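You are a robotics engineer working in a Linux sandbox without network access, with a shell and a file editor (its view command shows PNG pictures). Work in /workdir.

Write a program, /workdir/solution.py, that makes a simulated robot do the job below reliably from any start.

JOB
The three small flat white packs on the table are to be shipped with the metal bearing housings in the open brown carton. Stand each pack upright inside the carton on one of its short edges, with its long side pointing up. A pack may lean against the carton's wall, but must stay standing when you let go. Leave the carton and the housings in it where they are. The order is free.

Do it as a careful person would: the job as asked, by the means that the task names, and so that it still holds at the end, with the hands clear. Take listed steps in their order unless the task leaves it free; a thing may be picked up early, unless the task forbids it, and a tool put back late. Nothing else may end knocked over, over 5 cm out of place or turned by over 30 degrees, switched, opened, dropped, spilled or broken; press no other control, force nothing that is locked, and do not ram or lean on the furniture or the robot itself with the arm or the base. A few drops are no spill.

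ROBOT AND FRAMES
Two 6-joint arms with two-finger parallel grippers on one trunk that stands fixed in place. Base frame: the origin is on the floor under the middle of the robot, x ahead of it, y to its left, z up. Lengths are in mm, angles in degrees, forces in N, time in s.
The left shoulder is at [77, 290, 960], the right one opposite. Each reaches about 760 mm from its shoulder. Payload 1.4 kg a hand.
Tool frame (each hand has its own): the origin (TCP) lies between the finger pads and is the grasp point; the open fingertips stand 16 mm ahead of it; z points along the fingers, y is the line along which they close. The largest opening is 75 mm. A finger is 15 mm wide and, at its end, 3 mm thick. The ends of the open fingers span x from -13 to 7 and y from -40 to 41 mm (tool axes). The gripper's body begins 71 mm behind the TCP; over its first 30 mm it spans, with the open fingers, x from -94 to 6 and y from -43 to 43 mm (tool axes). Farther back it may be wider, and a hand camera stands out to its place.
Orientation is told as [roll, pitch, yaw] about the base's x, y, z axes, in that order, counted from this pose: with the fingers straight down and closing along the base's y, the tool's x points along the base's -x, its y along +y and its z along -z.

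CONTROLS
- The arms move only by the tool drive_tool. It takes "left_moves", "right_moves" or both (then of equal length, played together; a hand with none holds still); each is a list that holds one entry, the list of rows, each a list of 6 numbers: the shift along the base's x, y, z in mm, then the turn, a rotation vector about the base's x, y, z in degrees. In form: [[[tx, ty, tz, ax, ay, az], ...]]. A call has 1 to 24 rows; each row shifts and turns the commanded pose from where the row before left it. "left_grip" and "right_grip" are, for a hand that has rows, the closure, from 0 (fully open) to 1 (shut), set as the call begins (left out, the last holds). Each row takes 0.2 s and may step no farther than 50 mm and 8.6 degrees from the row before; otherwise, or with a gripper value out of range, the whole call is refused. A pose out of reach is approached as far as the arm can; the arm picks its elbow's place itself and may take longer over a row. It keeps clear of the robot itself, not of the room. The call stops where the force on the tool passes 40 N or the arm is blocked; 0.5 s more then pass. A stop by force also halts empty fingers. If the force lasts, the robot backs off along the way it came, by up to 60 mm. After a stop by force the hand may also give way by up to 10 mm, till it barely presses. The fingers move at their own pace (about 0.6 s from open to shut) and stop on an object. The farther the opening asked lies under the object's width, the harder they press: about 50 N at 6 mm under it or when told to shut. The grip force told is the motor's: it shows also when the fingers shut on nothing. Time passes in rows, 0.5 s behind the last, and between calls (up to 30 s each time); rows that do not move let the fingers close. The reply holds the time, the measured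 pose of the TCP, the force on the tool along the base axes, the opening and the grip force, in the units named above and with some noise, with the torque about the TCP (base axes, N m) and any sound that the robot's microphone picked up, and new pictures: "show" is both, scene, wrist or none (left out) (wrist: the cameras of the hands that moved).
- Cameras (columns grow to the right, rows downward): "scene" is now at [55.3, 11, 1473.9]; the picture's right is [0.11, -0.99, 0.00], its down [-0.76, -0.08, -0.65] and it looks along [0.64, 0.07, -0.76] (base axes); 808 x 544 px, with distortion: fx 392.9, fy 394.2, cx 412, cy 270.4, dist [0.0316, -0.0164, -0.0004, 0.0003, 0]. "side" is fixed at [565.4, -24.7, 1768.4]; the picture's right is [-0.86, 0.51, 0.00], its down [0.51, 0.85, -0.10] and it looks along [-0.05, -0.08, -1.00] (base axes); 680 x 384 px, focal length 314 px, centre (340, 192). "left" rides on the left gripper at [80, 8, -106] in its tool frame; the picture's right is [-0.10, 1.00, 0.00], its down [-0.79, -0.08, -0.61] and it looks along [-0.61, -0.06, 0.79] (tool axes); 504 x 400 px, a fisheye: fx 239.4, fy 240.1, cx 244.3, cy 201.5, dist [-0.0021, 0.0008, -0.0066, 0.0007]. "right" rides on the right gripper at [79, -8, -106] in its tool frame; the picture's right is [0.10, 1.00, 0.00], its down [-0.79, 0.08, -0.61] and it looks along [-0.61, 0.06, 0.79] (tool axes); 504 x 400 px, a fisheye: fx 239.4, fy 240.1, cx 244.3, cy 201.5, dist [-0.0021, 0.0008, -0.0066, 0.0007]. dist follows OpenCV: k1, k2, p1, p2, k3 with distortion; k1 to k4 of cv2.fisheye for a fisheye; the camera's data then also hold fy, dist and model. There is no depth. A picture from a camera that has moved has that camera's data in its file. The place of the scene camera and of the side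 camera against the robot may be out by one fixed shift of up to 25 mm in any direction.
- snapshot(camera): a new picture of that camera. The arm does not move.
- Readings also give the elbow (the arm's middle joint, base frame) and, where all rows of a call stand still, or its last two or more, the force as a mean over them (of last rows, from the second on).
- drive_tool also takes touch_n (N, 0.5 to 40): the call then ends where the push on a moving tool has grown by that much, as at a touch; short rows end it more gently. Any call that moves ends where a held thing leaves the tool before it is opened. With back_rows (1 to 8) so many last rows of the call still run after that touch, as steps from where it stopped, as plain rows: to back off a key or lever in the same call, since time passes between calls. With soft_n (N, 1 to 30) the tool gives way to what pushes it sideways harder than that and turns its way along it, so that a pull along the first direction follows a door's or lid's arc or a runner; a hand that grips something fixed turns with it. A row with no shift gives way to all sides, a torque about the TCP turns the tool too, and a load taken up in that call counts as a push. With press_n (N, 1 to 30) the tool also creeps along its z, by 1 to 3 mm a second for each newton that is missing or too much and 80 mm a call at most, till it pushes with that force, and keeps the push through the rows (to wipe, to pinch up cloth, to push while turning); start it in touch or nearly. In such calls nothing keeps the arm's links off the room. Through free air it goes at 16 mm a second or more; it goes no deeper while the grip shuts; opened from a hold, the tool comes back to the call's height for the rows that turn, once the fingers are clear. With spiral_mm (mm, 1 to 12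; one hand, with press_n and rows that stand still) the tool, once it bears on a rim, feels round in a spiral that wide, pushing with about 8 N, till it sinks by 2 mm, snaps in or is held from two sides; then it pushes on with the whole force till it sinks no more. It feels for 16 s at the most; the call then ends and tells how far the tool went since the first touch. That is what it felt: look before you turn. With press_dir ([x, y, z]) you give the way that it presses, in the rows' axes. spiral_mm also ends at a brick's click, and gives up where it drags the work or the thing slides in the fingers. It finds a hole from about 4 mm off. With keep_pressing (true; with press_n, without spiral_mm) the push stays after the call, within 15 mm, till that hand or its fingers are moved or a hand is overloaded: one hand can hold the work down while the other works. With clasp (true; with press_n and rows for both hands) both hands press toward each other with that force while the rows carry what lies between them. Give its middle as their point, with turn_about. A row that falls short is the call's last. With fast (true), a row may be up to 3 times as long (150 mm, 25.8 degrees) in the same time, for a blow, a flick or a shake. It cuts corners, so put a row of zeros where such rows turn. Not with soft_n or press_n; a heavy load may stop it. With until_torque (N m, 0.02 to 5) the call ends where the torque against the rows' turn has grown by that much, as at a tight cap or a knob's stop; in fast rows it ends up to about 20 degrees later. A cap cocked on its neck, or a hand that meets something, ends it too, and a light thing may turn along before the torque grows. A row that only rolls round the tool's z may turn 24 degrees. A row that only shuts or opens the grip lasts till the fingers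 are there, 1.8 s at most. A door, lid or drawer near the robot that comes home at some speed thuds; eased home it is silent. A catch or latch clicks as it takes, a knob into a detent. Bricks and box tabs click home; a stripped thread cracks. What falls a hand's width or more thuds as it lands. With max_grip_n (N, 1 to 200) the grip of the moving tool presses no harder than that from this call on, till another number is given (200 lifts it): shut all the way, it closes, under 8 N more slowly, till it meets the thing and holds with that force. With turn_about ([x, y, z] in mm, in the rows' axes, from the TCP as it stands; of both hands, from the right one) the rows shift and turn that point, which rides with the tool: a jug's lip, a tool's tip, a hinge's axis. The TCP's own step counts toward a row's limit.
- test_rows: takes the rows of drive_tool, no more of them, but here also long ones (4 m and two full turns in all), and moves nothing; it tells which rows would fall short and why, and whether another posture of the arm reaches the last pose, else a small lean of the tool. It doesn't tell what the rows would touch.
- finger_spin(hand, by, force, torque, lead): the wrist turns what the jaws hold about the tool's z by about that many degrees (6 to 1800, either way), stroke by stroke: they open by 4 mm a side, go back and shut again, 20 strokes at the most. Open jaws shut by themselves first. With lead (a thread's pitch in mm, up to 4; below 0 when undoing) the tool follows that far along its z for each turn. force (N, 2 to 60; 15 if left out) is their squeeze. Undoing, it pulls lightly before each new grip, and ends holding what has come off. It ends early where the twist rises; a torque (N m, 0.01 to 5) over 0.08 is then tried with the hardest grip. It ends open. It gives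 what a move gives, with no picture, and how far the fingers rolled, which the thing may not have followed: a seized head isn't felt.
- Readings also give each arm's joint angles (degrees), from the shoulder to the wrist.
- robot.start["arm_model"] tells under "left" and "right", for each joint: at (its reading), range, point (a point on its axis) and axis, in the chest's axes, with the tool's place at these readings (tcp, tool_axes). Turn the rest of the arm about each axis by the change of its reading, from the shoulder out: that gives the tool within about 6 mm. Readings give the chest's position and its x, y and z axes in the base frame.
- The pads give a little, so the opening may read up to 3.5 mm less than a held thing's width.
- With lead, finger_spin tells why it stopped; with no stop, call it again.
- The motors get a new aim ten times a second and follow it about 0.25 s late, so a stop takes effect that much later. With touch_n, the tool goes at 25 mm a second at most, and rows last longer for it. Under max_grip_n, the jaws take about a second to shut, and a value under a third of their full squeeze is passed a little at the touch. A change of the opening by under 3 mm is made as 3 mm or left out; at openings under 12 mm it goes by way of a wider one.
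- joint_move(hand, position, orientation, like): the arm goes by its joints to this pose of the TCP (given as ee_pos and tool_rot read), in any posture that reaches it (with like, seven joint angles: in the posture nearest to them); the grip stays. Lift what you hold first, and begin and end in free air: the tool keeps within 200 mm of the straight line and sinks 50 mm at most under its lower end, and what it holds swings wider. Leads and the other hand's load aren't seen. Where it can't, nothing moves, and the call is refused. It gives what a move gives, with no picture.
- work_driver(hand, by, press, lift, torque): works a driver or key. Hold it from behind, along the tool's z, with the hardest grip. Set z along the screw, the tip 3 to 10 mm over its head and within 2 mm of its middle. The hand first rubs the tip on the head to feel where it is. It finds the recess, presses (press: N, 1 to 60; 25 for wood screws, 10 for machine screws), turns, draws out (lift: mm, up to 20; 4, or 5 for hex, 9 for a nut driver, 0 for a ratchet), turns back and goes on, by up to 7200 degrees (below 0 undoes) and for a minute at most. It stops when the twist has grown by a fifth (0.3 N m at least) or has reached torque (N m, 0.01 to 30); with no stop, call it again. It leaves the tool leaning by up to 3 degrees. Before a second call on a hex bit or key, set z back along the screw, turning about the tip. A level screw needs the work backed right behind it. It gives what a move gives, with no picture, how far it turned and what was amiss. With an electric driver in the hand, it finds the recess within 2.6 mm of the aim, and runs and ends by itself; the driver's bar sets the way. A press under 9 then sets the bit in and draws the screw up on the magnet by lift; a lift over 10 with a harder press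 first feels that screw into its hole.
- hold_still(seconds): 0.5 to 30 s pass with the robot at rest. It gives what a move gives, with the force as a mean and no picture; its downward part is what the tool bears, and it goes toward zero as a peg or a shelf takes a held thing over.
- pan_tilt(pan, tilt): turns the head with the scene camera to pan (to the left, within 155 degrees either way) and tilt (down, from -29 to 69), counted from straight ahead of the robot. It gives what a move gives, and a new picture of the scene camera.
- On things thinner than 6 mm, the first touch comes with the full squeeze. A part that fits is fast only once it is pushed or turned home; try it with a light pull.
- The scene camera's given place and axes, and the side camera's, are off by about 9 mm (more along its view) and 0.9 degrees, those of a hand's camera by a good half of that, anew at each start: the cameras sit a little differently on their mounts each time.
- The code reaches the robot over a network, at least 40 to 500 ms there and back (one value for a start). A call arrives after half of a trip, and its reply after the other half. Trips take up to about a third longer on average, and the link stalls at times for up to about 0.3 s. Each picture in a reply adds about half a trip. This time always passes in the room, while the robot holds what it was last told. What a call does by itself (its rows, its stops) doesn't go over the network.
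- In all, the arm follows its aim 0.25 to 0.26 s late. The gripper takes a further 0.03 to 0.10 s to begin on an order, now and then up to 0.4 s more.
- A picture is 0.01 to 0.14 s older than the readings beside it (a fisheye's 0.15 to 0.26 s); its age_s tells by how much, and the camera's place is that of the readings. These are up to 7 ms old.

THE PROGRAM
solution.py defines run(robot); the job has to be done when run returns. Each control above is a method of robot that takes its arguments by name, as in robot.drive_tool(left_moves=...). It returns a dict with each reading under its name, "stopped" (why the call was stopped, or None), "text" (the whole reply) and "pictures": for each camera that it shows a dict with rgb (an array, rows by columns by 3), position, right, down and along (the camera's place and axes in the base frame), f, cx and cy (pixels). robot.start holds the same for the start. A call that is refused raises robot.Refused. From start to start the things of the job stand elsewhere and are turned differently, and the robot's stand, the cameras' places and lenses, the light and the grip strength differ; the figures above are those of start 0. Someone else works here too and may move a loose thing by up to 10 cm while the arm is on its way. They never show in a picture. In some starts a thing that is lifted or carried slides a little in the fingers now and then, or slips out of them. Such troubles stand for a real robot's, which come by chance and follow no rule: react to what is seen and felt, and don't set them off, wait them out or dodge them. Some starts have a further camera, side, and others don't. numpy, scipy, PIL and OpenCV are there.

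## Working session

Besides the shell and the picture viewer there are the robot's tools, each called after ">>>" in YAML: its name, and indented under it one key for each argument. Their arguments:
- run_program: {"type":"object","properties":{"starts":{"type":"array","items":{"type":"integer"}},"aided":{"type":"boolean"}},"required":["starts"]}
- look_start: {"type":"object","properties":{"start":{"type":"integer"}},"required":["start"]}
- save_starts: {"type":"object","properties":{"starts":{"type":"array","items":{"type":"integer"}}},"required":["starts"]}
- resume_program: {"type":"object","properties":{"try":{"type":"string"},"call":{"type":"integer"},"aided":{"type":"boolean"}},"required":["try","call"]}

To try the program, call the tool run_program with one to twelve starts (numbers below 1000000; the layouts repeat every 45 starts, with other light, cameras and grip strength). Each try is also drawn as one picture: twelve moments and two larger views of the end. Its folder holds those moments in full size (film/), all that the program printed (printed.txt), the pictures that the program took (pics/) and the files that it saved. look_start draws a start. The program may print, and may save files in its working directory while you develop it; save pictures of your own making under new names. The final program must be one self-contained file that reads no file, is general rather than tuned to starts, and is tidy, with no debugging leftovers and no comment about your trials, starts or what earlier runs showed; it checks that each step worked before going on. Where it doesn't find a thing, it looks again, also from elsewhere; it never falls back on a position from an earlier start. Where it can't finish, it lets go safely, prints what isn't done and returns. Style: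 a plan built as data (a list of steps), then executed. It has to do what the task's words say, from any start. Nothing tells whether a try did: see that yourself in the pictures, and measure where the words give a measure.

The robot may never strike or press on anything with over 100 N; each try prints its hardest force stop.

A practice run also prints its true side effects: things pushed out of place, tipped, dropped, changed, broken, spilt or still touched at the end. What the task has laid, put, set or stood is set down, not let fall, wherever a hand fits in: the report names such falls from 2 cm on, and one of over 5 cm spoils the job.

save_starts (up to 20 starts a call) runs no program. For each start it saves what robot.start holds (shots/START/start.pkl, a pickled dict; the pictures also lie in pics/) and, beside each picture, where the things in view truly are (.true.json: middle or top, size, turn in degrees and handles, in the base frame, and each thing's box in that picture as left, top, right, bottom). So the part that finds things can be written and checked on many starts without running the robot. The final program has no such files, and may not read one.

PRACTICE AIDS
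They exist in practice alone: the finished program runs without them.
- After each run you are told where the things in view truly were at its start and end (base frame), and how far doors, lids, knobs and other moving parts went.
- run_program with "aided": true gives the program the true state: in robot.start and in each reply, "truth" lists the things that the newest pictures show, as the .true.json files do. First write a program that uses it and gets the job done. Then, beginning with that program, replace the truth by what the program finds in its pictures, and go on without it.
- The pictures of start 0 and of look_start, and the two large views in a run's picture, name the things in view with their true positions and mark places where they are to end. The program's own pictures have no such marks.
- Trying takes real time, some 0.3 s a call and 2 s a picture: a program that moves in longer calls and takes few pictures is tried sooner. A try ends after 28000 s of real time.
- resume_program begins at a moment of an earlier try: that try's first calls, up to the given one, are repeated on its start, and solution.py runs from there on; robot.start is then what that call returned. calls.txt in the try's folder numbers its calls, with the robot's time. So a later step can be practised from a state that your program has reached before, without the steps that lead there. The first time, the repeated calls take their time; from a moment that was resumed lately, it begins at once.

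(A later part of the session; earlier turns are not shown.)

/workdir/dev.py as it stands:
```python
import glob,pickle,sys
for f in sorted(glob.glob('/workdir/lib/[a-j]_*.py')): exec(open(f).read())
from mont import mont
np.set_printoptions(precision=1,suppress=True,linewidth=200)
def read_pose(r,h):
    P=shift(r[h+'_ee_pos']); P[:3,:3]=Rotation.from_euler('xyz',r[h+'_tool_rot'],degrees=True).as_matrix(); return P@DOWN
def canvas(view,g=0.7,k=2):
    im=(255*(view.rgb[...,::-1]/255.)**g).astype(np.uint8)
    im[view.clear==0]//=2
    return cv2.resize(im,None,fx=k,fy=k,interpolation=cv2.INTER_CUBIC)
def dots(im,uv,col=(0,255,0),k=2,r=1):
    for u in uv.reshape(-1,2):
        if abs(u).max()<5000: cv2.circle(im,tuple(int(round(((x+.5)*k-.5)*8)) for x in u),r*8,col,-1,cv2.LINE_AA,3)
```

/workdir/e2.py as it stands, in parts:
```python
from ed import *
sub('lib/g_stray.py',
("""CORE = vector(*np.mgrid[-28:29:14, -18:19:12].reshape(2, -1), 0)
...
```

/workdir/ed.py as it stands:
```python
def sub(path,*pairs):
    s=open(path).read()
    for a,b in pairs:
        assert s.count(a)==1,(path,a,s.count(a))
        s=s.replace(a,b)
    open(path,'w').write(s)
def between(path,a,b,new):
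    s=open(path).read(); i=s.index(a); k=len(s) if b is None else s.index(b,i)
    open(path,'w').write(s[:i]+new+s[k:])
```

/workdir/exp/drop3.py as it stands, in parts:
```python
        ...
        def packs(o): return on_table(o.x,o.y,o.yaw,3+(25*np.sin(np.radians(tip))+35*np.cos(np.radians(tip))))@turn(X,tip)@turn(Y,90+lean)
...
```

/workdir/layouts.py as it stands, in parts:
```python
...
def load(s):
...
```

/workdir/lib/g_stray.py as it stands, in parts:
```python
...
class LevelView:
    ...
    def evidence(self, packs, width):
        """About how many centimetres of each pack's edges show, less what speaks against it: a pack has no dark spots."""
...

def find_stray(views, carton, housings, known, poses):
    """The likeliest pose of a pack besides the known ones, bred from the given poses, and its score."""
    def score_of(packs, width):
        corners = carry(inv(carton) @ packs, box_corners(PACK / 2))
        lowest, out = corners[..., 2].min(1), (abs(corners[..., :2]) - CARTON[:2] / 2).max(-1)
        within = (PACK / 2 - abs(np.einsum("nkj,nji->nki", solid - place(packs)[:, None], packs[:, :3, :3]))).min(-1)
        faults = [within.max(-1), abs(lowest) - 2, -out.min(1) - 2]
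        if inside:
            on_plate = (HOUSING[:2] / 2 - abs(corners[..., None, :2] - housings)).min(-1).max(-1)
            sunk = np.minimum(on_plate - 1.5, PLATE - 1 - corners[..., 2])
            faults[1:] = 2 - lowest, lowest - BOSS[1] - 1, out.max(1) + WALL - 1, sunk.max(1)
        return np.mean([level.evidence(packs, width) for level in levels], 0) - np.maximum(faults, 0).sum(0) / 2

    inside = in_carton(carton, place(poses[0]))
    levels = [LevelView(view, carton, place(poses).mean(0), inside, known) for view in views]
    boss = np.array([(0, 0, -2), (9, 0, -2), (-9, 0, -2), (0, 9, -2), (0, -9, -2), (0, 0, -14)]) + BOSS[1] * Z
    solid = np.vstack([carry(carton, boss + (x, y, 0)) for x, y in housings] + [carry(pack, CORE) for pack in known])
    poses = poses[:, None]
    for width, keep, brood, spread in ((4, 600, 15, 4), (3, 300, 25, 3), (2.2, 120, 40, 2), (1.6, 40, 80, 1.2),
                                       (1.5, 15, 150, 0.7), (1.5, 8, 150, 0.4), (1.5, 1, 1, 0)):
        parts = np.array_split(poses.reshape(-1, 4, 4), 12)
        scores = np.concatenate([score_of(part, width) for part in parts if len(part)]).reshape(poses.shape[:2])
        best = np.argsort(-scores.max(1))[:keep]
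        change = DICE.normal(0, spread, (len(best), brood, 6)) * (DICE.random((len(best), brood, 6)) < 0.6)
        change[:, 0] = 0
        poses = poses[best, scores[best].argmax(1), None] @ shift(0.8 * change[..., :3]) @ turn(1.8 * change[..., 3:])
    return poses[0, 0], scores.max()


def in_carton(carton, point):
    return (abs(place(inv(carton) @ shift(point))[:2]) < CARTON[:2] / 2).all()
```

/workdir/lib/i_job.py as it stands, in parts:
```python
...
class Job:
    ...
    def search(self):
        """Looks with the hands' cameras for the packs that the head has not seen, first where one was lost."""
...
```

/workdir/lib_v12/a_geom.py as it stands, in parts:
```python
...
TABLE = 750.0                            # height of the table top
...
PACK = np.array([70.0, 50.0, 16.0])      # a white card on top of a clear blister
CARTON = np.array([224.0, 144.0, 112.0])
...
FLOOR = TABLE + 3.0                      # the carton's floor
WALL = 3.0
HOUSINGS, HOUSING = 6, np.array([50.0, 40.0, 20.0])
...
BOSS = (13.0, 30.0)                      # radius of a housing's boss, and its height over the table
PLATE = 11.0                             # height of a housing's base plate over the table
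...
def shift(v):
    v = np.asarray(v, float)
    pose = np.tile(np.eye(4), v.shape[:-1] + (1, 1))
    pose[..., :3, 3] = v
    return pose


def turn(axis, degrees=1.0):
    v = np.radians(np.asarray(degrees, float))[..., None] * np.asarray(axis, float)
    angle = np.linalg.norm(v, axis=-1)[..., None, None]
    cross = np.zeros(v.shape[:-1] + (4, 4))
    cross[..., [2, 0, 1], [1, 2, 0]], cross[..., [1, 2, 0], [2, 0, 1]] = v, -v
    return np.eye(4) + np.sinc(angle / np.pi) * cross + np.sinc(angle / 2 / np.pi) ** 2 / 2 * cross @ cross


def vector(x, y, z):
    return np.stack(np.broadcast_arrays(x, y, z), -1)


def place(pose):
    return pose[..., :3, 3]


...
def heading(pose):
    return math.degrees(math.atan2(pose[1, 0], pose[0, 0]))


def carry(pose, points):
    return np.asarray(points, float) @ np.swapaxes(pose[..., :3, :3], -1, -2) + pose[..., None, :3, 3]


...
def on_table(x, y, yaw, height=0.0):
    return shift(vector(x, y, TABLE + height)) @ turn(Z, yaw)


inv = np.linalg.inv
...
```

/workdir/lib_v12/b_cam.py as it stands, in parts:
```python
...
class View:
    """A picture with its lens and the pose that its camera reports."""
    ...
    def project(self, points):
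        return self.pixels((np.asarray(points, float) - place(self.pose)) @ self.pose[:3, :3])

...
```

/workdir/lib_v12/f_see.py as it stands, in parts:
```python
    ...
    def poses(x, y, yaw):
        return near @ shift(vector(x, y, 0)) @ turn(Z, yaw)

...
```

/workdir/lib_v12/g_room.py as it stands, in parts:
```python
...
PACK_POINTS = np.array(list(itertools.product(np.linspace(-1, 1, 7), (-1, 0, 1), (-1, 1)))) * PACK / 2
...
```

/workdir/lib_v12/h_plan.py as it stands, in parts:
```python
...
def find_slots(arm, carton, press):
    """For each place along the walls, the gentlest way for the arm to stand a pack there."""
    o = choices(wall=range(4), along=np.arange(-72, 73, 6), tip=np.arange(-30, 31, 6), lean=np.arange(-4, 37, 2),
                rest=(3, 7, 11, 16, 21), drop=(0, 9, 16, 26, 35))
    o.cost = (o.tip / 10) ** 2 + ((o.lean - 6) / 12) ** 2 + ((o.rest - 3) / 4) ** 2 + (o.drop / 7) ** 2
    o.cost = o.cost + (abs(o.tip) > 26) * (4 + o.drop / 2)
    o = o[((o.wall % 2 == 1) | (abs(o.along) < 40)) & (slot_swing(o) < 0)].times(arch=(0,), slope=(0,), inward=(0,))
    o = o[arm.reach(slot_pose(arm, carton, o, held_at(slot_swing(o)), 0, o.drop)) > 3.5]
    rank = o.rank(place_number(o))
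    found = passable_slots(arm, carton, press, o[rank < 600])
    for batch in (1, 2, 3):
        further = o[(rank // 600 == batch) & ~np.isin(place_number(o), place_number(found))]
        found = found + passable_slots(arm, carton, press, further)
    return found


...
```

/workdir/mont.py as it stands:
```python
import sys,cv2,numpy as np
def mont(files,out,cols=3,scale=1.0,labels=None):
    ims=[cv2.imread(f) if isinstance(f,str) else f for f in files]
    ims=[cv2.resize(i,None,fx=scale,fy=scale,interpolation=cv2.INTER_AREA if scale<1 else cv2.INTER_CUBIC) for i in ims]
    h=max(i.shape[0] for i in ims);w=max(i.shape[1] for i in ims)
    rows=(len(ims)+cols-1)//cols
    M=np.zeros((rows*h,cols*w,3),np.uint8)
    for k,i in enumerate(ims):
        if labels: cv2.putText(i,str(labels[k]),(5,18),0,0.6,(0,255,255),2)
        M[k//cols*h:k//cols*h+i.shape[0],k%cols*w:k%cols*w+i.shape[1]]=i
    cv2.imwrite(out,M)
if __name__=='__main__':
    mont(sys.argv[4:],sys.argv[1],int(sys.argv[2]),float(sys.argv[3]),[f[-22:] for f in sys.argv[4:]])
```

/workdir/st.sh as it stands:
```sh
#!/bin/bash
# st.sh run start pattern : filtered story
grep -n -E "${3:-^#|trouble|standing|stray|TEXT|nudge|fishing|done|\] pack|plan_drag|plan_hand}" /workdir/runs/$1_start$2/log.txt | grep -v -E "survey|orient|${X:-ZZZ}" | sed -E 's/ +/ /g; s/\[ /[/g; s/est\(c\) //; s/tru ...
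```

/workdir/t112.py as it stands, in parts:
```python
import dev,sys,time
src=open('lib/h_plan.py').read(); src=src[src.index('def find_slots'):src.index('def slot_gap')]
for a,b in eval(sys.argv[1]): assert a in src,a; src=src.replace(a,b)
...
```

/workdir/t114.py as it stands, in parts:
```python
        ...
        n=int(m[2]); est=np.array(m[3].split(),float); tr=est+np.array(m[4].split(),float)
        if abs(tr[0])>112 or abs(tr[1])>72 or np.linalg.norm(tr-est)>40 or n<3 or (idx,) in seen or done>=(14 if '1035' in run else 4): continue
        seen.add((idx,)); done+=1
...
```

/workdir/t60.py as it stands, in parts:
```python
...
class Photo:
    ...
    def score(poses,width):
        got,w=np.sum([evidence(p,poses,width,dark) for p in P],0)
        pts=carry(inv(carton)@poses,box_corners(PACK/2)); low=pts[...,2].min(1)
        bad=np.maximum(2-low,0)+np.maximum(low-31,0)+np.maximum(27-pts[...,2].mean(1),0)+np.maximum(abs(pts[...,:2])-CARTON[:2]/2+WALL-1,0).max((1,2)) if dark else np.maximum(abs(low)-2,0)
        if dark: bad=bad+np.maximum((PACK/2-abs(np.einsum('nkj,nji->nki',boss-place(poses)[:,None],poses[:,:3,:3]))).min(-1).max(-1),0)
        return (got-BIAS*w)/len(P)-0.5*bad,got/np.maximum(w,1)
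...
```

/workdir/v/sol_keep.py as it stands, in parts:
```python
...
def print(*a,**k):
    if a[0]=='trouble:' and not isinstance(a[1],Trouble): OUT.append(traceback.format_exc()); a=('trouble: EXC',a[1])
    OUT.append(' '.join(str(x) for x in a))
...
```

```bash
cd /workdir && W=150 ./st.sh 058 1086 "^#[0-9]+ t[0-9.]+ (stand|check|tip|pick|draw the f)|trouble|standing|stray|fishing" 1 85
```

```text
33:#60 t98.3 stand pack in carton left cost=42.9 wall=1 along=0 tip=-12 lean=30 rest=16 drop=35
42:#84 t128 check that pack stands cost=42.9 wall=1 along=0 tip=-12 lean=30 rest=16 drop=35
44: standing 0.85/0.67 0 [-0. -57. 38.] e [-4.8 5.1 1. ] tilt 106
46: standing 0.82/0.59 0 [-0. -57. 38.] e [-4.8 5.1 1. ] tilt 106
48: standing 0.85/0.72 0 [-0. -57. 38.] e [-4.8 5.1 1. ] tilt 106
49: stray 6 n3 tilt 76 up 14 [-7.3 -50.6 42.3] e [2.5 -1.2 -3.3] tilt 106
50: stray 6 n3 tilt 76 up 14 [-7.3 -50.4 43.6] e [2.5 -1.4 -4.6] tilt 106
51:trouble: no pack is seen standing where it was put
56: stray 3.8 n4 tilt 87 up 7 [-2.8 -44. 39.8] e [-2. -7.8 -0.8] tilt 106
60: stray 3.3 n4 tilt 77 up 13 [-6.9 -51.8 39. ] e [2.1 -0.1 0. ] tilt 106
71: fishing left None
72: fishing right None
75:#114 t182.6 draw fallen pack into open right
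81: stray 2.3 n4 tilt 65 up 71 [-1. -26.4 52.3] e [-4.7 -22.5 -13.3] tilt 111
85: stray 4.5 n4 tilt 82 up 11 [-3.2 -43.6 40.9] e [-2.5 -5.2 -1.9] tilt 111
101:#162 t295.9 stand pack in carton left cost=80.7 wall=0 along=36 tip=30 lean=18 rest=16 drop=35
110:#180 t322.4 check that pack stands cost=80.7 wall=0 along=36 tip=30 lean=18 rest=16 drop=35
112: standing 1.00/0.86 [0. 28. -0.4] [-97. 36. 38.] e [-4.1 -7.5 0. ] tilt 90
129:#216 t373.8 stand pack in carton right cost=38.7 wall=1 along=-60 tip=0 lean=30 rest=11 drop=35
138:#236 t398.8 check that pack stands cost=38.7 wall=1 along=-60 tip=0 lean=30 rest=11 drop=35
140: standing 0.90/0.83 [1. -64.6 -0.4] [60. -57. 38.] e [0.9 -5.2 0. ] tilt 90
141:#240 t404.5 check that pack stands right
143: standing 0.88/0.64 0 [-3.2 -57. 38. ] e [-2.5 8.2 0. ] tilt 111
145: standing 0.76/0.58 0 [-3.2 -57. 38. ] e [-2.5 8.2 0. ] tilt 111
147: standing 0.86/0.70 0 [-3.2 -57. 38. ] e [-2.5 8.2 0. ] tilt 111
148: stray 4.5 n3 tilt 88 up 27 [-14. -37.2 53.6] e [8.3 -11.6 -15.6] tilt 111
149: stray 4.6 n3 tilt 87 up 24 [-12.4 -36.1 54.9] e [6.7 -12.7 -16.9] tilt 111
150:trouble: no pack is seen standing where it was put
155: stray 2.6 n4 tilt 76 up 15 [0.9 -49.7 42.4] e [-6.6 0.9 -4.4] tilt 111
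159: stray 3.8 n4 tilt 85 up 35 [-22. -38.4 45.9] e [16.3 -10.5 -7.9] tilt 111
162: fishing left None
163: fishing right cost=8.6 face=0 end=0 tilt=112 lean=0 twist=0 along=-23 opening=72
164:#268 t455.8 pick up fallen pack right
165: fishing right cost=8.6 face=0 end=0 tilt=112 lean=0 twist=0 along=-23 opening=72
167: stray 3.3 n5 tilt 84 up 36 [-22.6 -38.1 45.6] e [16.9 -10.7 -7.6] tilt 111
168: fishing right cost=7.7 face=0 end=0 tilt=112 lean=0 twist=0 along=-23 opening=72
172:trouble: right hand missed fallen pack
177: stray 2.2 n4 tilt 79 up 13 [-59.5 5.3 64.3] e [-41.6 23.2 -26.3] tilt 90
181: stray 1.5 n4 tilt 75 up 15 [-58.8 3.1 64.4] e [-42.2 25.4 -26.4] tilt 90
194: stray 1.5 n4 tilt 89 up 2 [-6.8 -59.9 38.2] e [1.6 -0.9 -0.2] tilt 90
199: stray 1.9 n4 tilt 87 up 85 [-7.2 -56.7 33.7] e [2.1 -4.2 4.3] tilt 90
203: stray 5.1 n4 tilt 89 up 1 [-5.5 -61.1 37.3] e [0.3 0.2 0.7] tilt 90
204:#343 t593 check that pack stands cost=80.7 wall=0 along=28 tip=30 lean=18 rest=16 drop=35
206: standing 1.00/0.74 [0. 28. -0.6] [-97. 28. 38.] e [-4.1 0.5 0. ] tilt 90
207:#347 t604.6 check that pack stands cost=38.7 wall=1 along=-64.6 tip=0 lean=30 rest=11 drop=35
209: standing 0.77/0.64 0 [64.6 -57. 38. ] e [-3.7 -4.2 0. ] tilt 90
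211: standing 0.66/0.76 0 [64.6 -57. 38. ] e [-3.7 -4.2 0. ] tilt 90
213: standing 0.69/0.87 0 [64.6 -57. 38. ] e [-3.7 -4.2 0. ] tilt 90
214: stray 5.3 n3 tilt 88 up 83 [52. -60.6 37.5] e [8.9 -0.5 0.5] tilt 90
215: stray 5.3 n3 tilt 88 up 82 [53. -60.3 38.1] e [7.9 -0.9 -0.1] tilt 90
216:trouble: no pack is seen standing where it was put
221: stray 2.1 n4 tilt 82 up 23 [-61.5 6.5 65.6] e [-39.6 22.1 -27.6] tilt 90
225: stray 1.6 n4 tilt 73 up 88 [-67.6 13.3 56.1] e [-33.4 15.3 -18.1] tilt 90
239: stray 1.8 n4 tilt 90 up 3 [62.1 -60.8 39.3] e [-1.2 -0.3 -1.3] tilt 90
243: stray 5 n4 tilt 88 up 88 [52.6 -60.5 44.6] e [8.4 -0.7 -6.6] tilt 90
244: fishing left None
245: fishing right None
250:#395 t694.7 draw fallen pack into open right
256: stray 2 n4 tilt 89 up 2 [58.5 -60.2 38.1] e [3.5 -0.9 -0.1] tilt 90
260: stray 5.4 n4 tilt 89 up 86 [52. -60.1 42.1] e [10. -1. -4.1] tilt 90
261: fishing left None
262: fishing right None
267: fishing left None
268: fishing right None
273:#423 t763.5 check that pack stands cost=80.7 wall=0 along=28 tip=30 lean=18 rest=16 drop=35
275: standing 1.00/0.72 [0. 28. -0.4] [-97. 28. 38.] e [-3.5 -0.2 0. ] tilt 90
276:#427 t799.3 check that pack stands right
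278: standing 0.73/0.76 0 [-5.5 -57. 38. ] e [1.4 -3.9 0. ] tilt 90
280: standing 0.64/0.70 0 [-5.5 -57. 38. ] e [1.4 -3.9 0. ] tilt 90
282: standing 0.70/0.64 0 [-5.5 -57. 38. ] e [1.4 -3.9 0. ] tilt 90
283: stray 6.6 n3 tilt 89 up 1 [-6.2 -60.1 37.6] e [2.1 -0.9 0.4] tilt 90
284: stray 6.5 n3 tilt 89 up 1 [-6.2 -59.8 37.3] e [2.1 -1.1 0.7] tilt 90
298: stray 1.2 n4 tilt 89 up 1 [60. -59.7 38.6] e [1.9 -1.4 -0.6] tilt 90
303: stray 1.3 n4 tilt 88 up 85 [52.5 -59.2 40.6] e [9.4 -1.9 -2.6] tilt 90
308: stray 1.8 n4 tilt 89 up 88 [50.8 -58.9 40.1] e [11.1 -2.2 -2.1] tilt 90
312: stray 4.1 n4 tilt 89 up 87 [53.4 -60.8 32.8] e [8.6 -0.3 5.2] tilt 90
313: fishing left None
314: fishing right None
319: fishing left None
320: fishing right None
325: fishing left None
326: fishing right None
331:#484 t906.4 check that pack stands cost=80.7 wall=0 along=28 tip=30 lean=18 rest=16 drop=35
333: standing 1.00/0.75 [0. 28.4 -1. ] [-97. 28. 38.] e [-3.5 -0.2 0. ] tilt 90
334:#488 t944.2 check that pack stands right
```

```bash
cd /workdir && W=150 ./st.sh 058 1035 "^#[0-9]+ t[0-9.]+ (stand|check|tip|pick|draw the f)|trouble|standing|stray|fishing" 1 60
```

```text
20:trouble: pack slipped out of fingers
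39:#73 t132.9 stand pack in carton right cost=25.3 wall=1 along=-24 tip=-30 lean=12 rest=16 drop=0
49:#92 t159 check that pack stands cost=25.3 wall=1 along=-24 tip=-30 lean=12 rest=16 drop=0
51: standing 0.38/0.37 0 [24. -57. 38.] e [-11. 22.3 1. ] tilt 148
53: standing 0.57/0.34 0 [24. -57. 38.] e [-11. 22.3 1. ] tilt 148
55: standing 0.77/0.61 0 [24. -57. 38.] e [-11. 22.3 1. ] tilt 148
56: stray 9.2 n3 tilt 25 up 65 [14.5 -34.3 38. ] e [-1.5 -0.3 1. ] tilt 148
57: stray 9.3 n3 tilt 30 up 60 [13.9 -35.1 38.9] e [-1. 0.5 0.1] tilt 148
58:trouble: no pack is seen standing where it was put
63: stray 5.5 n4 tilt 22 up 69 [14.1 -33.7 39.2] e [-1.2 -0.9 -0.2] tilt 148
67: stray 10.3 n4 tilt 24 up 66 [14.8 -34.2 38.1] e [-1.8 -0.5 0.9] tilt 148
70: fishing left None
71: fishing right None
74:#118 t216.7 draw fallen pack into open right
80: stray 10.8 n4 tilt 8 up 86 [-4.7 -27.2 38.3] e [0.9 1.5 -0.3] tilt 180
85: stray 14.2 n4 tilt 4 up 88 [-2.7 -26.1 37.2] e [-1.2 0.4 0.8] tilt 180
86: fishing left None
87: fishing right cost=11.3 face=0 end=0 tilt=32 lean=-14 twist=-12 along=11 opening=72
88:#140 t268.8 pick up fallen pack right
89: fishing right cost=11.3 face=0 end=0 tilt=32 lean=-14 twist=-12 along=11 opening=72
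91: stray 11.4 n5 tilt 5 up 87 [-3.4 -26.2 38. ] e [-0.4 0.6 0. ] tilt 180
92: fishing right cost=12.1 face=0 end=0 tilt=32 lean=-14 twist=0 along=11 opening=72
112:#192 t364.1 stand pack in carton right cost=25.1 wall=1 along=-24 tip=-30 lean=12 rest=16 drop=0
121:#214 t394.3 check that pack stands cost=25.1 wall=1 along=-24 tip=-30 lean=12 rest=16 drop=0
123: standing 0.49/0.62 0 [24. -57. 38.] e [-39.5 0.3 0. ] tilt 99
125: standing 0.50/0.73 0 [24. -57. 38.] e [-39.5 0.3 0. ] tilt 99
127: standing 0.60/0.72 0 [24. -57. 38.] e [-39.5 0.3 0. ] tilt 99
128: stray 7.9 n3 tilt 83 up 86 [-15.8 -55. 36.2] e [0.3 -1.7 1.8] tilt 99
129: stray 9.3 n3 tilt 84 up 72 [-16. -55.8 38.6] e [0.5 -1. -0.6] tilt 99
130:trouble: no pack is seen standing where it was put
135: stray 4.2 n4 tilt 83 up 84 [-17.2 -56.1 32.7] e [1.7 -0.7 5.3] tilt 99
139: stray 6.9 n4 tilt 83 up 86 [-19.9 -54.1 37.6] e [4.4 -2.6 0.4] tilt 99
142: fishing left None
143: fishing right None
146:#240 t454.2 draw fallen pack into open left
152: stray 5.5 n4 tilt 87 up 72 [-15.1 -56.3 37.6] e [-0.1 -1.4 0.4] tilt 99
156: stray 6.4 n4 tilt 87 up 72 [-15.2 -56.5 37.6] e [-0. -1.2 0.4] tilt 99
157: fishing left None
158: fishing right None
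161:#263 t508.4 draw fallen pack into open right
167: stray 4.3 n4 tilt 86 up 87 [-14.7 -56.7 30.5] e [0.4 -0.6 7.5] tilt 99
171: stray 6.9 n4 tilt 84 up 89 [-17.2 -54.3 36.5] e [3. -3. 1.5] tilt 99
172: fishing left None
173: fishing right None
176:#288 t570.4 draw fallen pack into open right
182: stray 5.3 n4 tilt 80 up 81 [-15.8 -54.6 38.1] e [1.2 -1.2 -0.1] tilt 100
186: stray 7.6 n4 tilt 82 up 88 [-16. -53.7 36.4] e [1.4 -2.1 1.6] tilt 100
189:trouble: left hand has no way to grip pack
194: stray 5.9 n4 tilt 89 up 74 [-13.3 -57.1 36.6] e [-1.3 1.3 1.4] tilt 100
198: stray 7 n4 tilt 86 up 73 [-13.5 -55.9 37.2] e [-1.1 0.1 0.8] tilt 100
203: stray 5 n4 tilt 81 up 88 [-13.6 -54.2 34.9] e [-1.1 -1.6 3.1] tilt 100
207: stray 7.5 n4 tilt 83 up 88 [-15.4 -54. 35.7] e [0.8 -1.8 2.3] tilt 100
214: fishing left None
215: fishing right None
218:#354 t730.1 draw fallen pack into open left
224: stray 6.1 n4 tilt 86 up 75 [-11.6 -57. 36. ] e [-0.5 -0. 2. ] tilt 99
228: stray 6.8 n4 tilt 87 up 75 [-13.1 -56.7 36.4] e [1. -0.3 1.6] tilt 99
229: fishing left None
230: fishing right None
233:#378 t785 draw fallen pack into open right
```

```bash
cd /workdir && cat t93.py; python3 - <<'E'
import glob,re
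rows=[]
for f in sorted(glob.glob('runs/0[4-5]*/log.txt')):
    L=open(f).read().split('\n')
    for i,l in enumerate(L):
        m=re.search(r'check that the pack stands cost=([\d.]+) wall=(\d).0 along=([-\d.]+) tip=([-\d.]+) lean=([-\d.]+) rest=([\d.]+) drop=([\d.]+).*out=4.0 found=1.0 checked=0.0',l)
        if m:
            s=next((x for x in L[i+1:i+6] if x.startswith('  standing')),None)
            t=s and re.search(r'est\(c\) \[(.*?)\] true-est \[(.*?)\] tilt (\d+)',s)
            if t:
                e=[float(x) for x in t[1].split()]; d=[float(x) for x in t[2].split()]
                rows.append((float(m[6]),abs(float(m[4])),float(m[7]),int(m[2])%2,float(m[5]),int(t[3]),round(e[2]+d[2]),f[5:].split('/')[0].replace('_start',':')))
import collections
G=collections.defaultdict(list)
for r in rows: G[(r[0],'t30' if r[1]>26 else 't24' if r[1]>20 else 't<=18',r[2])].append(r)
for k in sorted(G):
    g=G[k]; bad=[f"{r[7]}/w{r[3]}/l{r[4]:.0f}/{r[5]}/z{r[6]}" for r in g if abs(r[5]-90)>3 or abs(r[6]-38)>2]
    print(k,len(g),'side',sum(r[3] for r in g),'bad',bad)
E
```

```text
import glob,re,collections,sys
rows=[]
for f in sorted(glob.glob('runs/0[4-9]*/log.txt')):
    L=open(f).read().split('\n')
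    for i,l in enumerate(L):
        if 'stand the pack in the carton' in l:
            d=dict(re.findall(r'(\w+)=([-\d.]+)',l)); res='?'; 
            for m in L[i+1:i+40]:
                if m.startswith('trouble'): res='T:'+m[9:50]; break
                if m.startswith('  standing'):
                    a=re.search(r'est\(c\) \[(.*?)\] true-est \[(.*?)\] tilt (\d+)',m)
                    if a:
                        e=[float(x) for x in a[1].split()]; t=[float(x) for x in a[2].split()]
                        res=f'z{e[2]+t[2]:.0f} tilt{a[3]} d({t[0]:.0f},{t[1]:.0f})'
                    break
            rows.append((f[5:17],int(float(d['wall'])),*(int(float(d.get(k,0))) for k in('along','tip','lean','rest','drop')),res))
lo=int(sys.argv[1])
for r in sorted(rows,key=lambda r:(r[6],abs(r[3]))):
    if r[6]>=lo: print(*r)
print(collections.Counter((r[6],r[7][:3]) for r in rows))
(3.0, 't24', 0.0) 10 side 10 bad []
(3.0, 't24', 9.0) 9 side 8 bad []
(3.0, 't24', 26.0) 1 side 1 bad []
(3.0, 't30', 0.0) 3 side 3 bad []
(3.0, 't<=18', 0.0) 142 side 121 bad ['057:1038/w1/l8/90/z28']
(3.0, 't<=18', 9.0) 1 side 1 bad []
(3.0, 't<=18', 16.0) 1 side 1 bad []
(7.0, 't24', 0.0) 1 side 1 bad []
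(7.0, 't24', 9.0) 5 side 2 bad []
(7.0, 't24', 35.0) 1 side 0 bad []
(7.0, 't30', 0.0) 1 side 1 bad []
(7.0, 't30', 16.0) 1 side 1 bad []
(7.0, 't<=18', 0.0) 29 side 16 bad ['053:236/w1/l12/90/z28', '055:252/w1/l12/90/z28']
(7.0, 't<=18', 9.0) 1 side 1 bad []
(11.0, 't24', 0.0) 4 side 4 bad []
(11.0, 't24', 9.0) 7 side 1 bad []
(11.0, 't24', 26.0) 1 side 0 bad []
(11.0, 't24', 35.0) 8 side 0 bad []
(11.0, 't30', 16.0) 1 side 1 bad []
(11.0, 't30', 26.0) 1 side 1 bad []
(11.0, 't30', 35.0) 4 side 0 bad ['043:141/w0/l14/88/z58']
(11.0, 't<=18', 0.0) 3 side 0 bad []
(11.0, 't<=18', 16.0) 3 side 2 bad []
(11.0, 't<=18', 26.0) 1 side 1 bad []
(11.0, 't<=18', 35.0) 6 side 6 bad ['051:51/w1/l28/87/z58', '057:1041/w1/l28/87/z57']
(16.0, 't24', 16.0) 1 side 1 bad []
(16.0, 't30', 0.0) 6 side 6 bad ['051:135/w1/l12/112/z41', '057:1035/w1/l12/112/z38', '058:1035/w1/l12/148/z39', '058:1035/w1/l12/99/z38', '058:1080/w1/l12/122/z43']
(16.0, 't30', 35.0) 3 side 0 bad ['056:276/w0/l18/121/z45']
(16.0, 't<=18', 0.0) 3 side 0 bad ['043:97/w0/l18/105/z39', '051:97/w0/l18/106/z39', '056:232/w0/l18/104/z39']
(16.0, 't<=18', 9.0) 2 side 0 bad ['043:187/w0/l18/106/z39']
(16.0, 't<=18', 16.0) 4 side 1 bad []
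(16.0, 't<=18', 26.0) 5 side 5 bad ['057:1035/w1/l26/108/z39']
(16.0, 't<=18', 35.0) 12 side 12 bad ['051:186/w1/l30/90/z28', '056:231/w1/l30/107/z39', '058:1086/w1/l30/106/z39']
(21.0, 't30', 35.0) 1 side 0 bad ['056:231/w0/l22/155/z35']
```

```bash
cd /workdir && cp lib/g_stray.py /tmp/g_old.py && python3 - <<'E'
from ed import *
sub('lib/h_plan.py',
("    o.cost = o.cost + (abs(o.tip) > 26) * (4 + o.drop / 2)\n",
 "    o.cost = o.cost + (abs(o.tip) > 26) * (4 + o.drop / 3) + (o.rest > 12) * (6 * (o.drop < 16) + 36 * (abs(o.tip) > 26))\n"))
between('lib/g_stray.py','def find_stray','    inside = in_carton(carton, place(poses[0]))','''def over_ground(points, housings):
    """How far points in the carton's frame are off its floor and the housings; below 0 if they are sunk in them."""
    x, y = (abs(points[..., None, i] - housings[:, i]) for i in (0, 1))
    plate = np.maximum(np.maximum(x - HOUSING[0] / 2, y - HOUSING[1] / 2).min(-1), points[..., 2] - PLATE)
    boss = np.maximum(np.hypot(x, y).min(-1) - BOSS[0], points[..., 2] - BOSS[1])
    return np.minimum(np.minimum(plate, boss), points[..., 2] + TABLE - FLOOR)


def find_stray(views, carton, housings, known, poses):
    """The likeliest pose of a pack besides the known ones, bred from the given poses, and its score."""
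    def score_of(packs, width):
        points = carry(inv(carton) @ packs, PACK_POINTS).astype(np.float32)
        out = (abs(points[..., :2]) - CARTON[:2] / 2).max(-1)
        within = (PACK / 2 - abs(np.einsum("nkj,nji->nki", solid - place(packs)[:, None], packs[:, :3, :3]))).min(-1)
        ground = over_ground(points, np.float32(housings)) if inside else points[..., 2]
        faults = within.max(-1), abs(ground.min(1)) - 2, out.max(1) + WALL - 1 if inside else -out.min(1) - 2
        return np.mean([level.evidence(packs, width) for level in levels], 0) - np.maximum(faults, 0).sum(0) / 2

''')
sub('t114.py',("14 if '1035' in run else 4","12 if '1035' in run or '1086' in run else 4"))
E
sed -n '/^def over_ground/,/^def in_carton/p' lib/g_stray.py | tail -22
(OMP_NUM_THREADS=1 python3 t114.py 058_start1086 057_start1035 056_start231 056_start283 055_start252  > /tmp/o1 2>&1 &
OMP_NUM_THREADS=1 python3 t114.py 058_start1035 057_start1038 056_start232 056_start276 053_start236 055_start255 043_start186 037_start148 > /tmp/o2 2>&1; wait); cat /tmp/o1 /tmp/o2 | cut -c10- | sed -E 's/ +/ /g; s/(true|err|tilt) //g'
```

```text
        within = (PACK / 2 - abs(np.einsum("nkj,nji->nki", solid - place(packs)[:, None], packs[:, :3, :3]))).min(-1)
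        ground = over_ground(points, np.float32(housings)) if inside else points[..., 2]
        faults = within.max(-1), abs(ground.min(1)) - 2, out.max(1) + WALL - 1 if inside else -out.min(1) - 2
        return np.mean([level.evidence(packs, width) for level in levels], 0) - np.maximum(faults, 0).sum(0) / 2

    inside = in_carton(carton, place(poses[0]))
    levels = [LevelView(view, carton, place(poses).mean(0), inside, known) for view in views]
    boss = np.array([(0, 0, -2), (9, 0, -2), (-9, 0, -2), (0, 9, -2), (0, -9, -2), (0, 0, -14)]) + BOSS[1] * Z
    solid = np.vstack([carry(carton, boss + (x, y, 0)) for x, y in housings] + [carry(pack, CORE) for pack in known])
    poses = poses[:, None]
    for width, keep, brood, spread in ((4, 600, 15, 4), (3, 300, 25, 3), (2.2, 120, 40, 2), (1.6, 40, 80, 1.2),
                                       (1.5, 15, 150, 0.7), (1.5, 8, 150, 0.4), (1.5, 1, 1, 0)):
        parts = np.array_split(poses.reshape(-1, 4, 4), 12)
        scores = np.concatenate([score_of(part, width) for part in parts if len(part)]).reshape(poses.shape[:2])
        best = np.argsort(-scores.max(1))[:keep]
        change = DICE.normal(0, spread, (len(best), brood, 6)) * (DICE.random((len(best), brood, 6)) < 0.6)
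        change[:, 0] = 0
        poses = poses[best, scores[best].argmax(1), None] @ shift(0.8 * change[..., :3]) @ turn(1.8 * change[..., 3:])
    return poses[0, 0], scores.max()


def in_carton(carton, point):
1086 16 [ -5. -52. 39.] 106 | 6.1 5.4 76 up 14 - | 6.0 3.7 76 up 14 - |
1086 20 [ -5. -52. 39.] 106 | 3.9 2.2 77 up 13 - | 3.9 2.2 76 up 14 - |
1086 23 [ -5. -52. 39.] 106 | 3.3 6.3 86 up 9 S | 3.3 1.6 77 up 13 - |
1086 28 [ -6. -49. 39.] 111 | 2.7 2.7 72 up 18 - | 2.9 2.4 73 up 17 - |
1086 31 [ -6. -49. 39.] 111 | 4.6 5.2 81 up 11 S | 4.6 4.5 79 up 13 S |
1086 50 [ -6. -49. 38.] 111 | 4.9 21.7 90 up 40 - | 4.3 22.5 88 up 40 - |
1086 54 [ -6. -49. 38.] 111 | 2.9 13.9 76 up 18 - | 2.9 2.2 72 up 18 - |
1086 57 [ -6. -49. 38.] 111 | 3.9 21.6 84 up 36 - | 4.1 20.6 85 up 35 - |
1086 75 [ -5. -61. 38.] 90 | 1.7 1.6 90 up 6 S | 1.5 1.9 90 up 3 S |
1086 79 [ -5. -61. 38.] 90 | 2.1 3.6 90 up 84 - | 2.0 3.2 89 up 1 S |
1086 82 [ -5. -61. 38.] 90 | 5.1 0.6 90 up 1 S | 5.2 1.8 89 up 1 S |
1035 33 [ 21. -48. 38.] 112 | 4.7 19.8 87 up 38 - | 4.5 21.1 85 up 37 - |
1035 37 [ 21. -48. 38.] 112 | 2.7 0.8 69 up 21 - | 2.7 1.0 69 up 21 - |
1035 40 [ 21. -48. 38.] 112 | 4.0 1.0 71 up 19 - | 4.1 1.1 71 up 19 - |
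1035 45 [ 21. -61. 38.] 90 | 3.5 1.4 88 up 2 S | 3.6 1.9 88 up 2 S |
1035 48 [ 21. -62. 38.] 90 | 5.8 2.0 89 up 1 S | 5.8 2.7 90 up 0 S |
1035 60 [-44. -50. 39.] 108 | 4.6 14.9 82 up 22 - | 4.6 15.6 82 up 24 - |
1035 64 [-44. -50. 39.] 108 | 1.6 17.8 85 up 19 - | 1.1 21.0 76 up 17 - |
1035 67 [-44. -50. 39.] 108 | 2.1 5.9 76 up 15 - | 2.5 3.3 72 up 18 - |
1035 76 [-44. -50. 39.] 108 | 2.3 17.4 87 up 19 - | 2.6 5.2 79 up 11 S |
1035 79 [-44. -50. 39.] 108 | 1.4 19.0 85 up 20 - | 1.3 4.5 74 up 16 - |
1035 83 [-44. -50. 39.] 108 | 2.8 11.0 86 up 11 S | 2.8 5.3 79 up 11 S |
1035 86 [-44. -50. 39.] 108 | 2.1 2.3 72 up 18 - | 1.7 1.9 73 up 17 - |
231 16 [56. 43. 35.] 155 | 9.0 2.1 23 up 81 - | 9.1 2.5 23 up 83 - |
231 20 [56. 43. 35.] 155 | 8.3 1.1 24 up 83 - | 8.2 1.5 24 up 83 - |
231 23 [56. 43. 35.] 155 | 9.1 0.9 24 up 81 - | 9.1 1.2 23 up 82 - |
231 42 [ 2. -51. 39.] 107 | 2.3 10.9 81 up 18 - | 1.5 12.1 83 up 20 - |
283 49 [ 31. -61. 38.] 90 | 7.6 11.0 90 up 90 - | 7.8 3.3 89 up 1 S |
283 53 [ 31. -60. 38.] 90 | 3.0 1.9 89 up 4 S | 3.1 6.2 90 up 12 - |
283 56 [ 31. -61. 38.] 90 | 6.6 1.1 89 up 1 S | 7.0 2.0 89 up 1 S |
283 69 [ 31. -61. 38.] 90 | 3.1 0.9 90 up 1 S | 3.0 0.6 90 up 2 S |
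252 20 [-17. 58. 28.] 90 | 4.2 2.3 89 up 89 - | 4.4 13.5 86 up 4 S |
252 24 [-17. 58. 28.] 90 | 3.5 13.1 88 up 5 S | 3.5 13.3 89 up 5 S |
252 27 [-17. 58. 28.] 90 | 4.0 2.4 90 up 90 - | 4.1 2.5 90 up 89 - |
252 32 [-5. 51. 29.] 118 | 8.9 0.7 62 up 90 - | 8.7 1.9 62 up 88 - |
1035 20 [ 13. -35. 39.] 148 | 9.3 0.9 30 up 60 - | 9.3 1.3 26 up 64 - |
1035 24 [ 13. -35. 39.] 148 | 6.4 0.9 27 up 63 - | 6.4 1.2 28 up 62 - |
1035 27 [ 13. -35. 39.] 148 | 10.2 2.1 25 up 65 - | 10.2 2.7 24 up 66 - |
1035 32 [ -4. -26. 38.] 180 | 10.8 1.8 8 up 87 - | 10.8 2.4 8 up 84 - |
1035 35 [ -4. -26. 38.] 180 | 14.3 1.4 4 up 88 - | 14.3 1.5 3 up 89 - |
1035 36 [ -4. -26. 38.] 180 | 11.4 1.6 4 up 88 - | 11.4 1.6 4 up 88 - |
1035 46 [-16. -57. 38.] 99 | 3.9 30.8 81 up 22 - | 3.6 10.7 85 up 9 S |
1035 50 [-16. -57. 38.] 99 | 1.0 8.3 84 up 6 S | 1.1 7.2 85 up 5 S |
1035 53 [-15. -57. 38.] 99 | 2.6 12.8 85 up 7 S | 2.6 12.8 85 up 7 S |
1035 58 [-15. -58. 38.] 99 | 5.9 1.5 88 up 73 - | 5.9 2.0 88 up 73 - |
1035 61 [-15. -58. 38.] 99 | 6.3 1.4 87 up 73 - | 6.4 1.2 87 up 72 - |
1035 65 [-14. -57. 38.] 99 | 4.3 6.1 85 up 87 - | 4.3 5.4 84 up 88 - |
1038 27 [-39. -55. 28.] 90 | 9.3 3.5 83 up 87 - | 9.3 3.4 83 up 87 - |
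1038 31 [-39. -55. 28.] 90 | 4.7 2.3 87 up 90 - | 4.7 2.6 87 up 89 - |
1038 34 [-39. -55. 28.] 90 | 5.1 5.1 82 up 86 - | 5.1 5.9 82 up 86 - |
1038 39 [-32. -55. 28.] 90 | 5.1 1.2 87 up 88 - | 5.1 1.2 87 up 88 - |
232 19 [-90. 20. 39.] 104 | 6.6 8.2 76 up 14 - | 6.6 8.0 77 up 13 - |
232 23 [-90. 20. 39.] 104 | 4.6 1.8 74 up 16 - | 4.7 1.7 75 up 15 - |
232 26 [-90. 20. 39.] 104 | 5.3 1.7 76 up 14 - | 5.5 2.1 76 up 14 - |
232 31 [-100. 20. 38.] 90 | 2.9 2.1 88 up 2 S | 2.9 2.1 87 up 3 S |
276 20 [85. 22. 45.] 121 | 7.3 2.7 58 up 33 - | 7.3 1.0 59 up 33 - |
276 24 [85. 22. 45.] 121 | 5.2 2.4 59 up 33 - | 5.3 3.9 59 up 32 - |
276 27 [85. 22. 45.] 121 | 7.0 5.1 61 up 31 - | 6.9 3.4 61 up 31 - |
276 32 [100. 24. 38.] 90 | 3.6 1.7 89 up 1 S | 3.7 2.0 89 up 1 S |
236 17 [-14. 58. 28.] 90 | 4.1 3.1 89 up 89 - | 4.1 3.4 89 up 89 - |
236 21 [-14. 58. 28.] 90 | 4.6 11.9 89 up 2 S | 4.6 12.1 89 up 3 S |
236 24 [-14. 58. 28.] 90 | 3.6 3.2 89 up 87 - | 3.6 2.8 89 up 90 - |
236 29 [-8. 59. 28.] 90 | 9.6 1.1 88 up 90 - | 9.6 1.1 88 up 90 - |
255 24 [10. 60. 38.] 90 | 5.1 10.4 89 up 77 - | 5.1 9.6 89 up 77 - |
255 28 [10. 60. 38.] 90 | 5.4 1.1 89 up 1 S | 5.6 1.7 89 up 1 S |
255 31 [10. 60. 38.] 90 | 8.7 0.7 87 up 3 S | 8.7 1.6 87 up 3 S |
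255 46 [10. 60. 38.] 90 | 5.7 9.6 89 up 77 - | 5.0 6.4 85 up 9 S |
186 16 [ 42. -62. 38.] 90 | 7.4 8.1 90 up 86 - | 7.6 13.5 90 up 89 - |
186 20 [ 42. -62. 38.] 90 | 1.2 3.4 89 up 2 S | 1.2 2.8 90 up 3 S |
186 29 [ 42. -62. 38.] 90 | 2.4 3.8 90 up 3 S | 2.4 4.0 90 up 4 S |
186 33 [ 42. -62. 38.] 90 | 3.5 3.9 87 up 90 - | 3.4 6.2 86 up 86 - |
148 61 [-73. 8. 59.] 122 | 3.9 2.1 65 up 26 - | 3.8 1.6 64 up 27 - |
148 64 [-73. 8. 59.] 122 | 3.9 5.7 62 up 28 - | 3.0 3.9 64 up 26 - |
148 69 [-61. -1. 44.] 140 | 7.4 2.8 43 up 72 - | 7.8 2.6 37 up 72 - |
148 72 [-61. -1. 44.] 140 | 8.3 3.3 41 up 70 - | 8.5 2.3 41 up 69 - |
```

```bash
cd /workdir && grep -n -B7 "stray 5.3 n3 tilt 88 up 83" runs/058_start1086/log.txt | grep -oE "\[[0-9]+\] carton" | tr '\n' ' '; grep -n -B4 "stray 5.0 n4 tilt 88 up 88" runs/058_start1086/log.txt | grep -oE "\[[0-9]+\] carton"| tr '\n' ' '
cat > t113.py <<'E'
from dev import *
ims=[]
for a in sys.argv[1:]:
  run,pos,ids=a.split(':'); L=pickle.load(open(f'runs/{run}/log.pkl','rb')); pos=[float(x) for x in pos.split(',')]
  for i in map(int,ids.split(',')):
    e=L[i]; v=View(e['pic']); v.pose=e['cam']; im=canvas(v,0.6,3)
    c=v.project(carry(e['carton'],[pos]))[0]*3; h=170
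    x,y=int(np.clip(c[0],h,im.shape[1]-h)),int(np.clip(c[1],h,im.shape[0]-h))
    ims.append(im[y-h:y+h,x-h:x+h])
    print(i,e['step'],place(inv(e['carton'])@e['cam']).round())
while len(ims)%4: ims.append(0*ims[0])
cv2.imwrite('v/a.png',np.vstack([np.hstack(ims[k:k+4]) for k in range(0,len(ims),4)]))
E
```

```text
[84] carton [85] carton [86] carton [103] carton [104] carton [105] carton 
```

```bash
cd /workdir && python3 t113.py 058_start1086:61,-61,50:84,85,86,102,103,104,105 055_start252:-17,58,40:18,19,20,25,26
```

```text
84 check [122. -66. 291.]
85 check [157. -14. 328.]
86 check [181. -68. 332.]
102 search [  33. -144.  291.]
103 search [121. -63. 286.]
104 search [142.   9. 296.]
105 search [118. -65. 365.]
18 check [-54.  -5. 290.]
19 check [-87.  43. 247.]
20 check [-89.  42. 328.]
25 search_lost [-116.   24.  293.]
26 search_lost [-78. -23. 292.]
```

View /workdir/v/a.png

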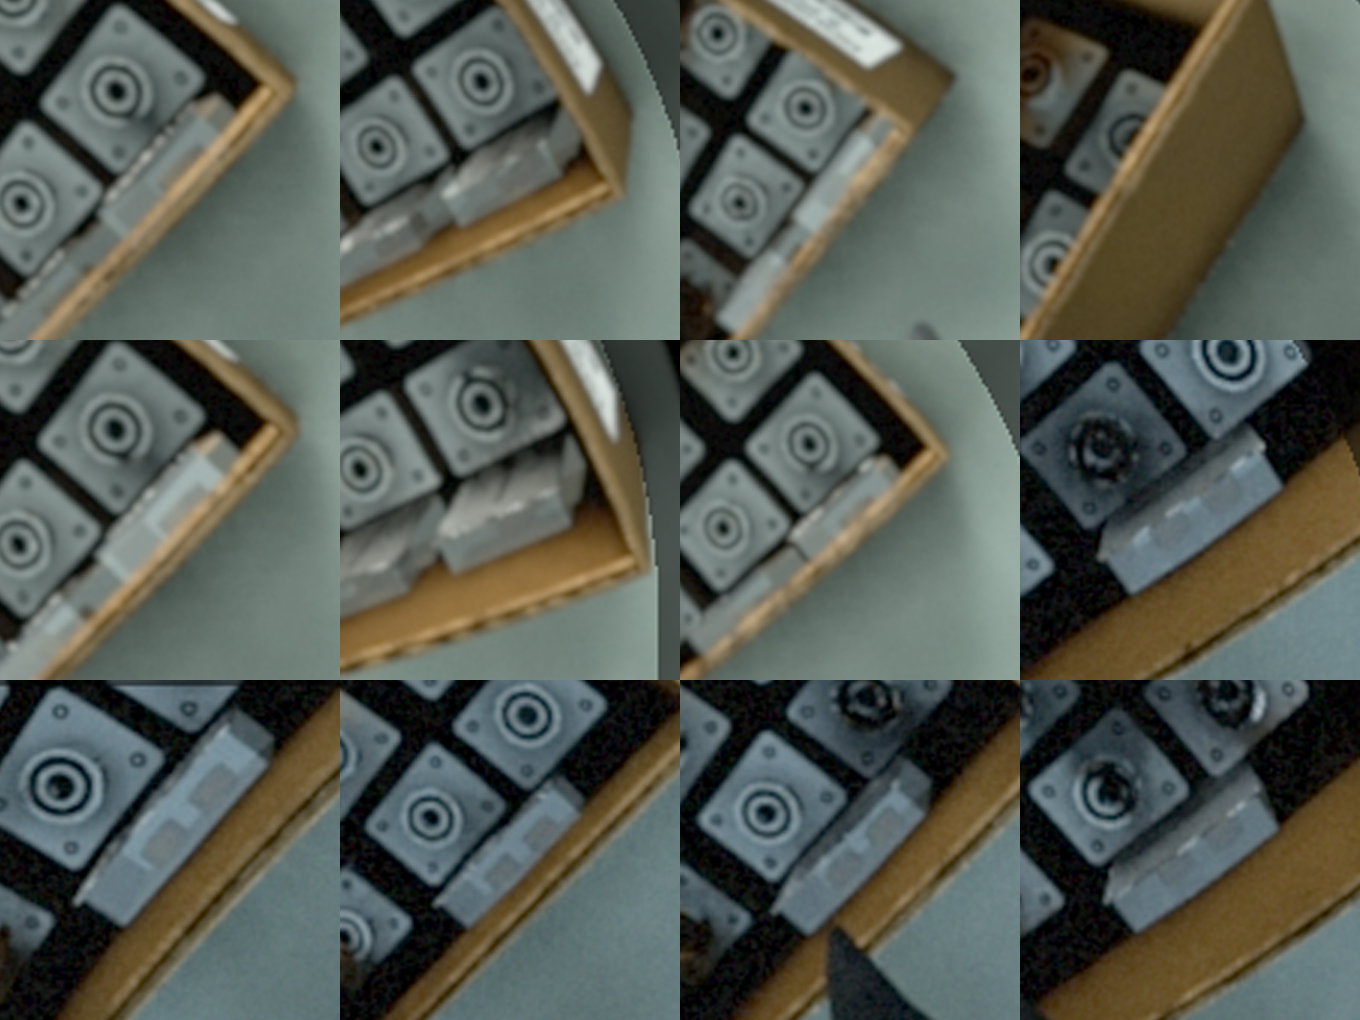

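```bash
cd /workdir && python3 - <<'E'
from dev import *
import json
L=pickle.load(open('runs/055_start252/log.pkl','rb')); ims=[]
print([t for t in L[18]['truth'] if t['name']=='bearing housing'][:1])
for i in (18,26):
    e=L[i]; v=View(e['pic']); v.pose=e['cam']
    g=np.mgrid[-80:80:0.25,-120:120:0.25]
    P=carry(e['carton'],vector(g[1].ravel(),-g[0].ravel(),PLATE)).reshape(*g[0].shape,3)
    uv=v.project(P).astype(np.float32)
    im=cv2.remap((255*(v.rgb[...,::-1]/255.)**0.6).astype(np.uint8),uv[...,0],uv[...,1],cv2.INTER_CUBIC)
    for t in e['truth']:
        if t['name']=='bearing housing':
            c=[x for x in e['truth'] if x['name']=='open carton'] or [x for l in L for x in l['truth'] or [] if x['name']=='open carton']
            Ct=on_table(*c[0]['centre'][:2],c[0]['yaw'])
            if abs((heading(e['carton'])-c[0]['yaw']+180)%360-180)>90: Ct=Ct@turn(Z,180)
            x,y,_=place(inv(Ct)@shift(t['centre']))
            cv2.rectangle(im,(int((x-25+120)*4),int((80-y-20)*4)),(int((x+25+120)*4),int((80-y+20)*4)),(0,255,0),1)
    ims.append(im)
cv2.imwrite('v/a.png',ims[0])
E
grep -n "HOUSING\b\|HOUSING\[" lib/*.py | cut -c1-170
```

```text
[{'name': 'bearing housing', 'centre': [612.0, -52.0, 763.0], 'size': [50.0, 40.0, 20.0], 'yaw': 21.0, 'tilt': 0, 'foot_top_z': [753.0, 773.0]}]
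lib/a_geom.py:22:HOUSINGS, HOUSING = 6, np.array([50.0, 40.0, 20.0])
lib/c_find.py:144:    x, y = abs(np.mgrid[-30:31, -25:26]) - HOUSING[:2, None, None] / 2
lib/f_see.py:204:    if -20 < lean < most and abs(tip) < 12 and middle[0] < 32 and middle[2] < PACK[0] / 2 + HOUSING[2] + 4:
lib/g_stray.py:90:    plate = np.maximum(np.maximum(x - HOUSING[0] / 2, y - HOUSING[1] / 2).min(-1), points[..., 2] - PLATE)
lib/h_plan.py:233:        corners = carry(frames, box_corners(HOUSING / 2) + [x, y, 0])
```

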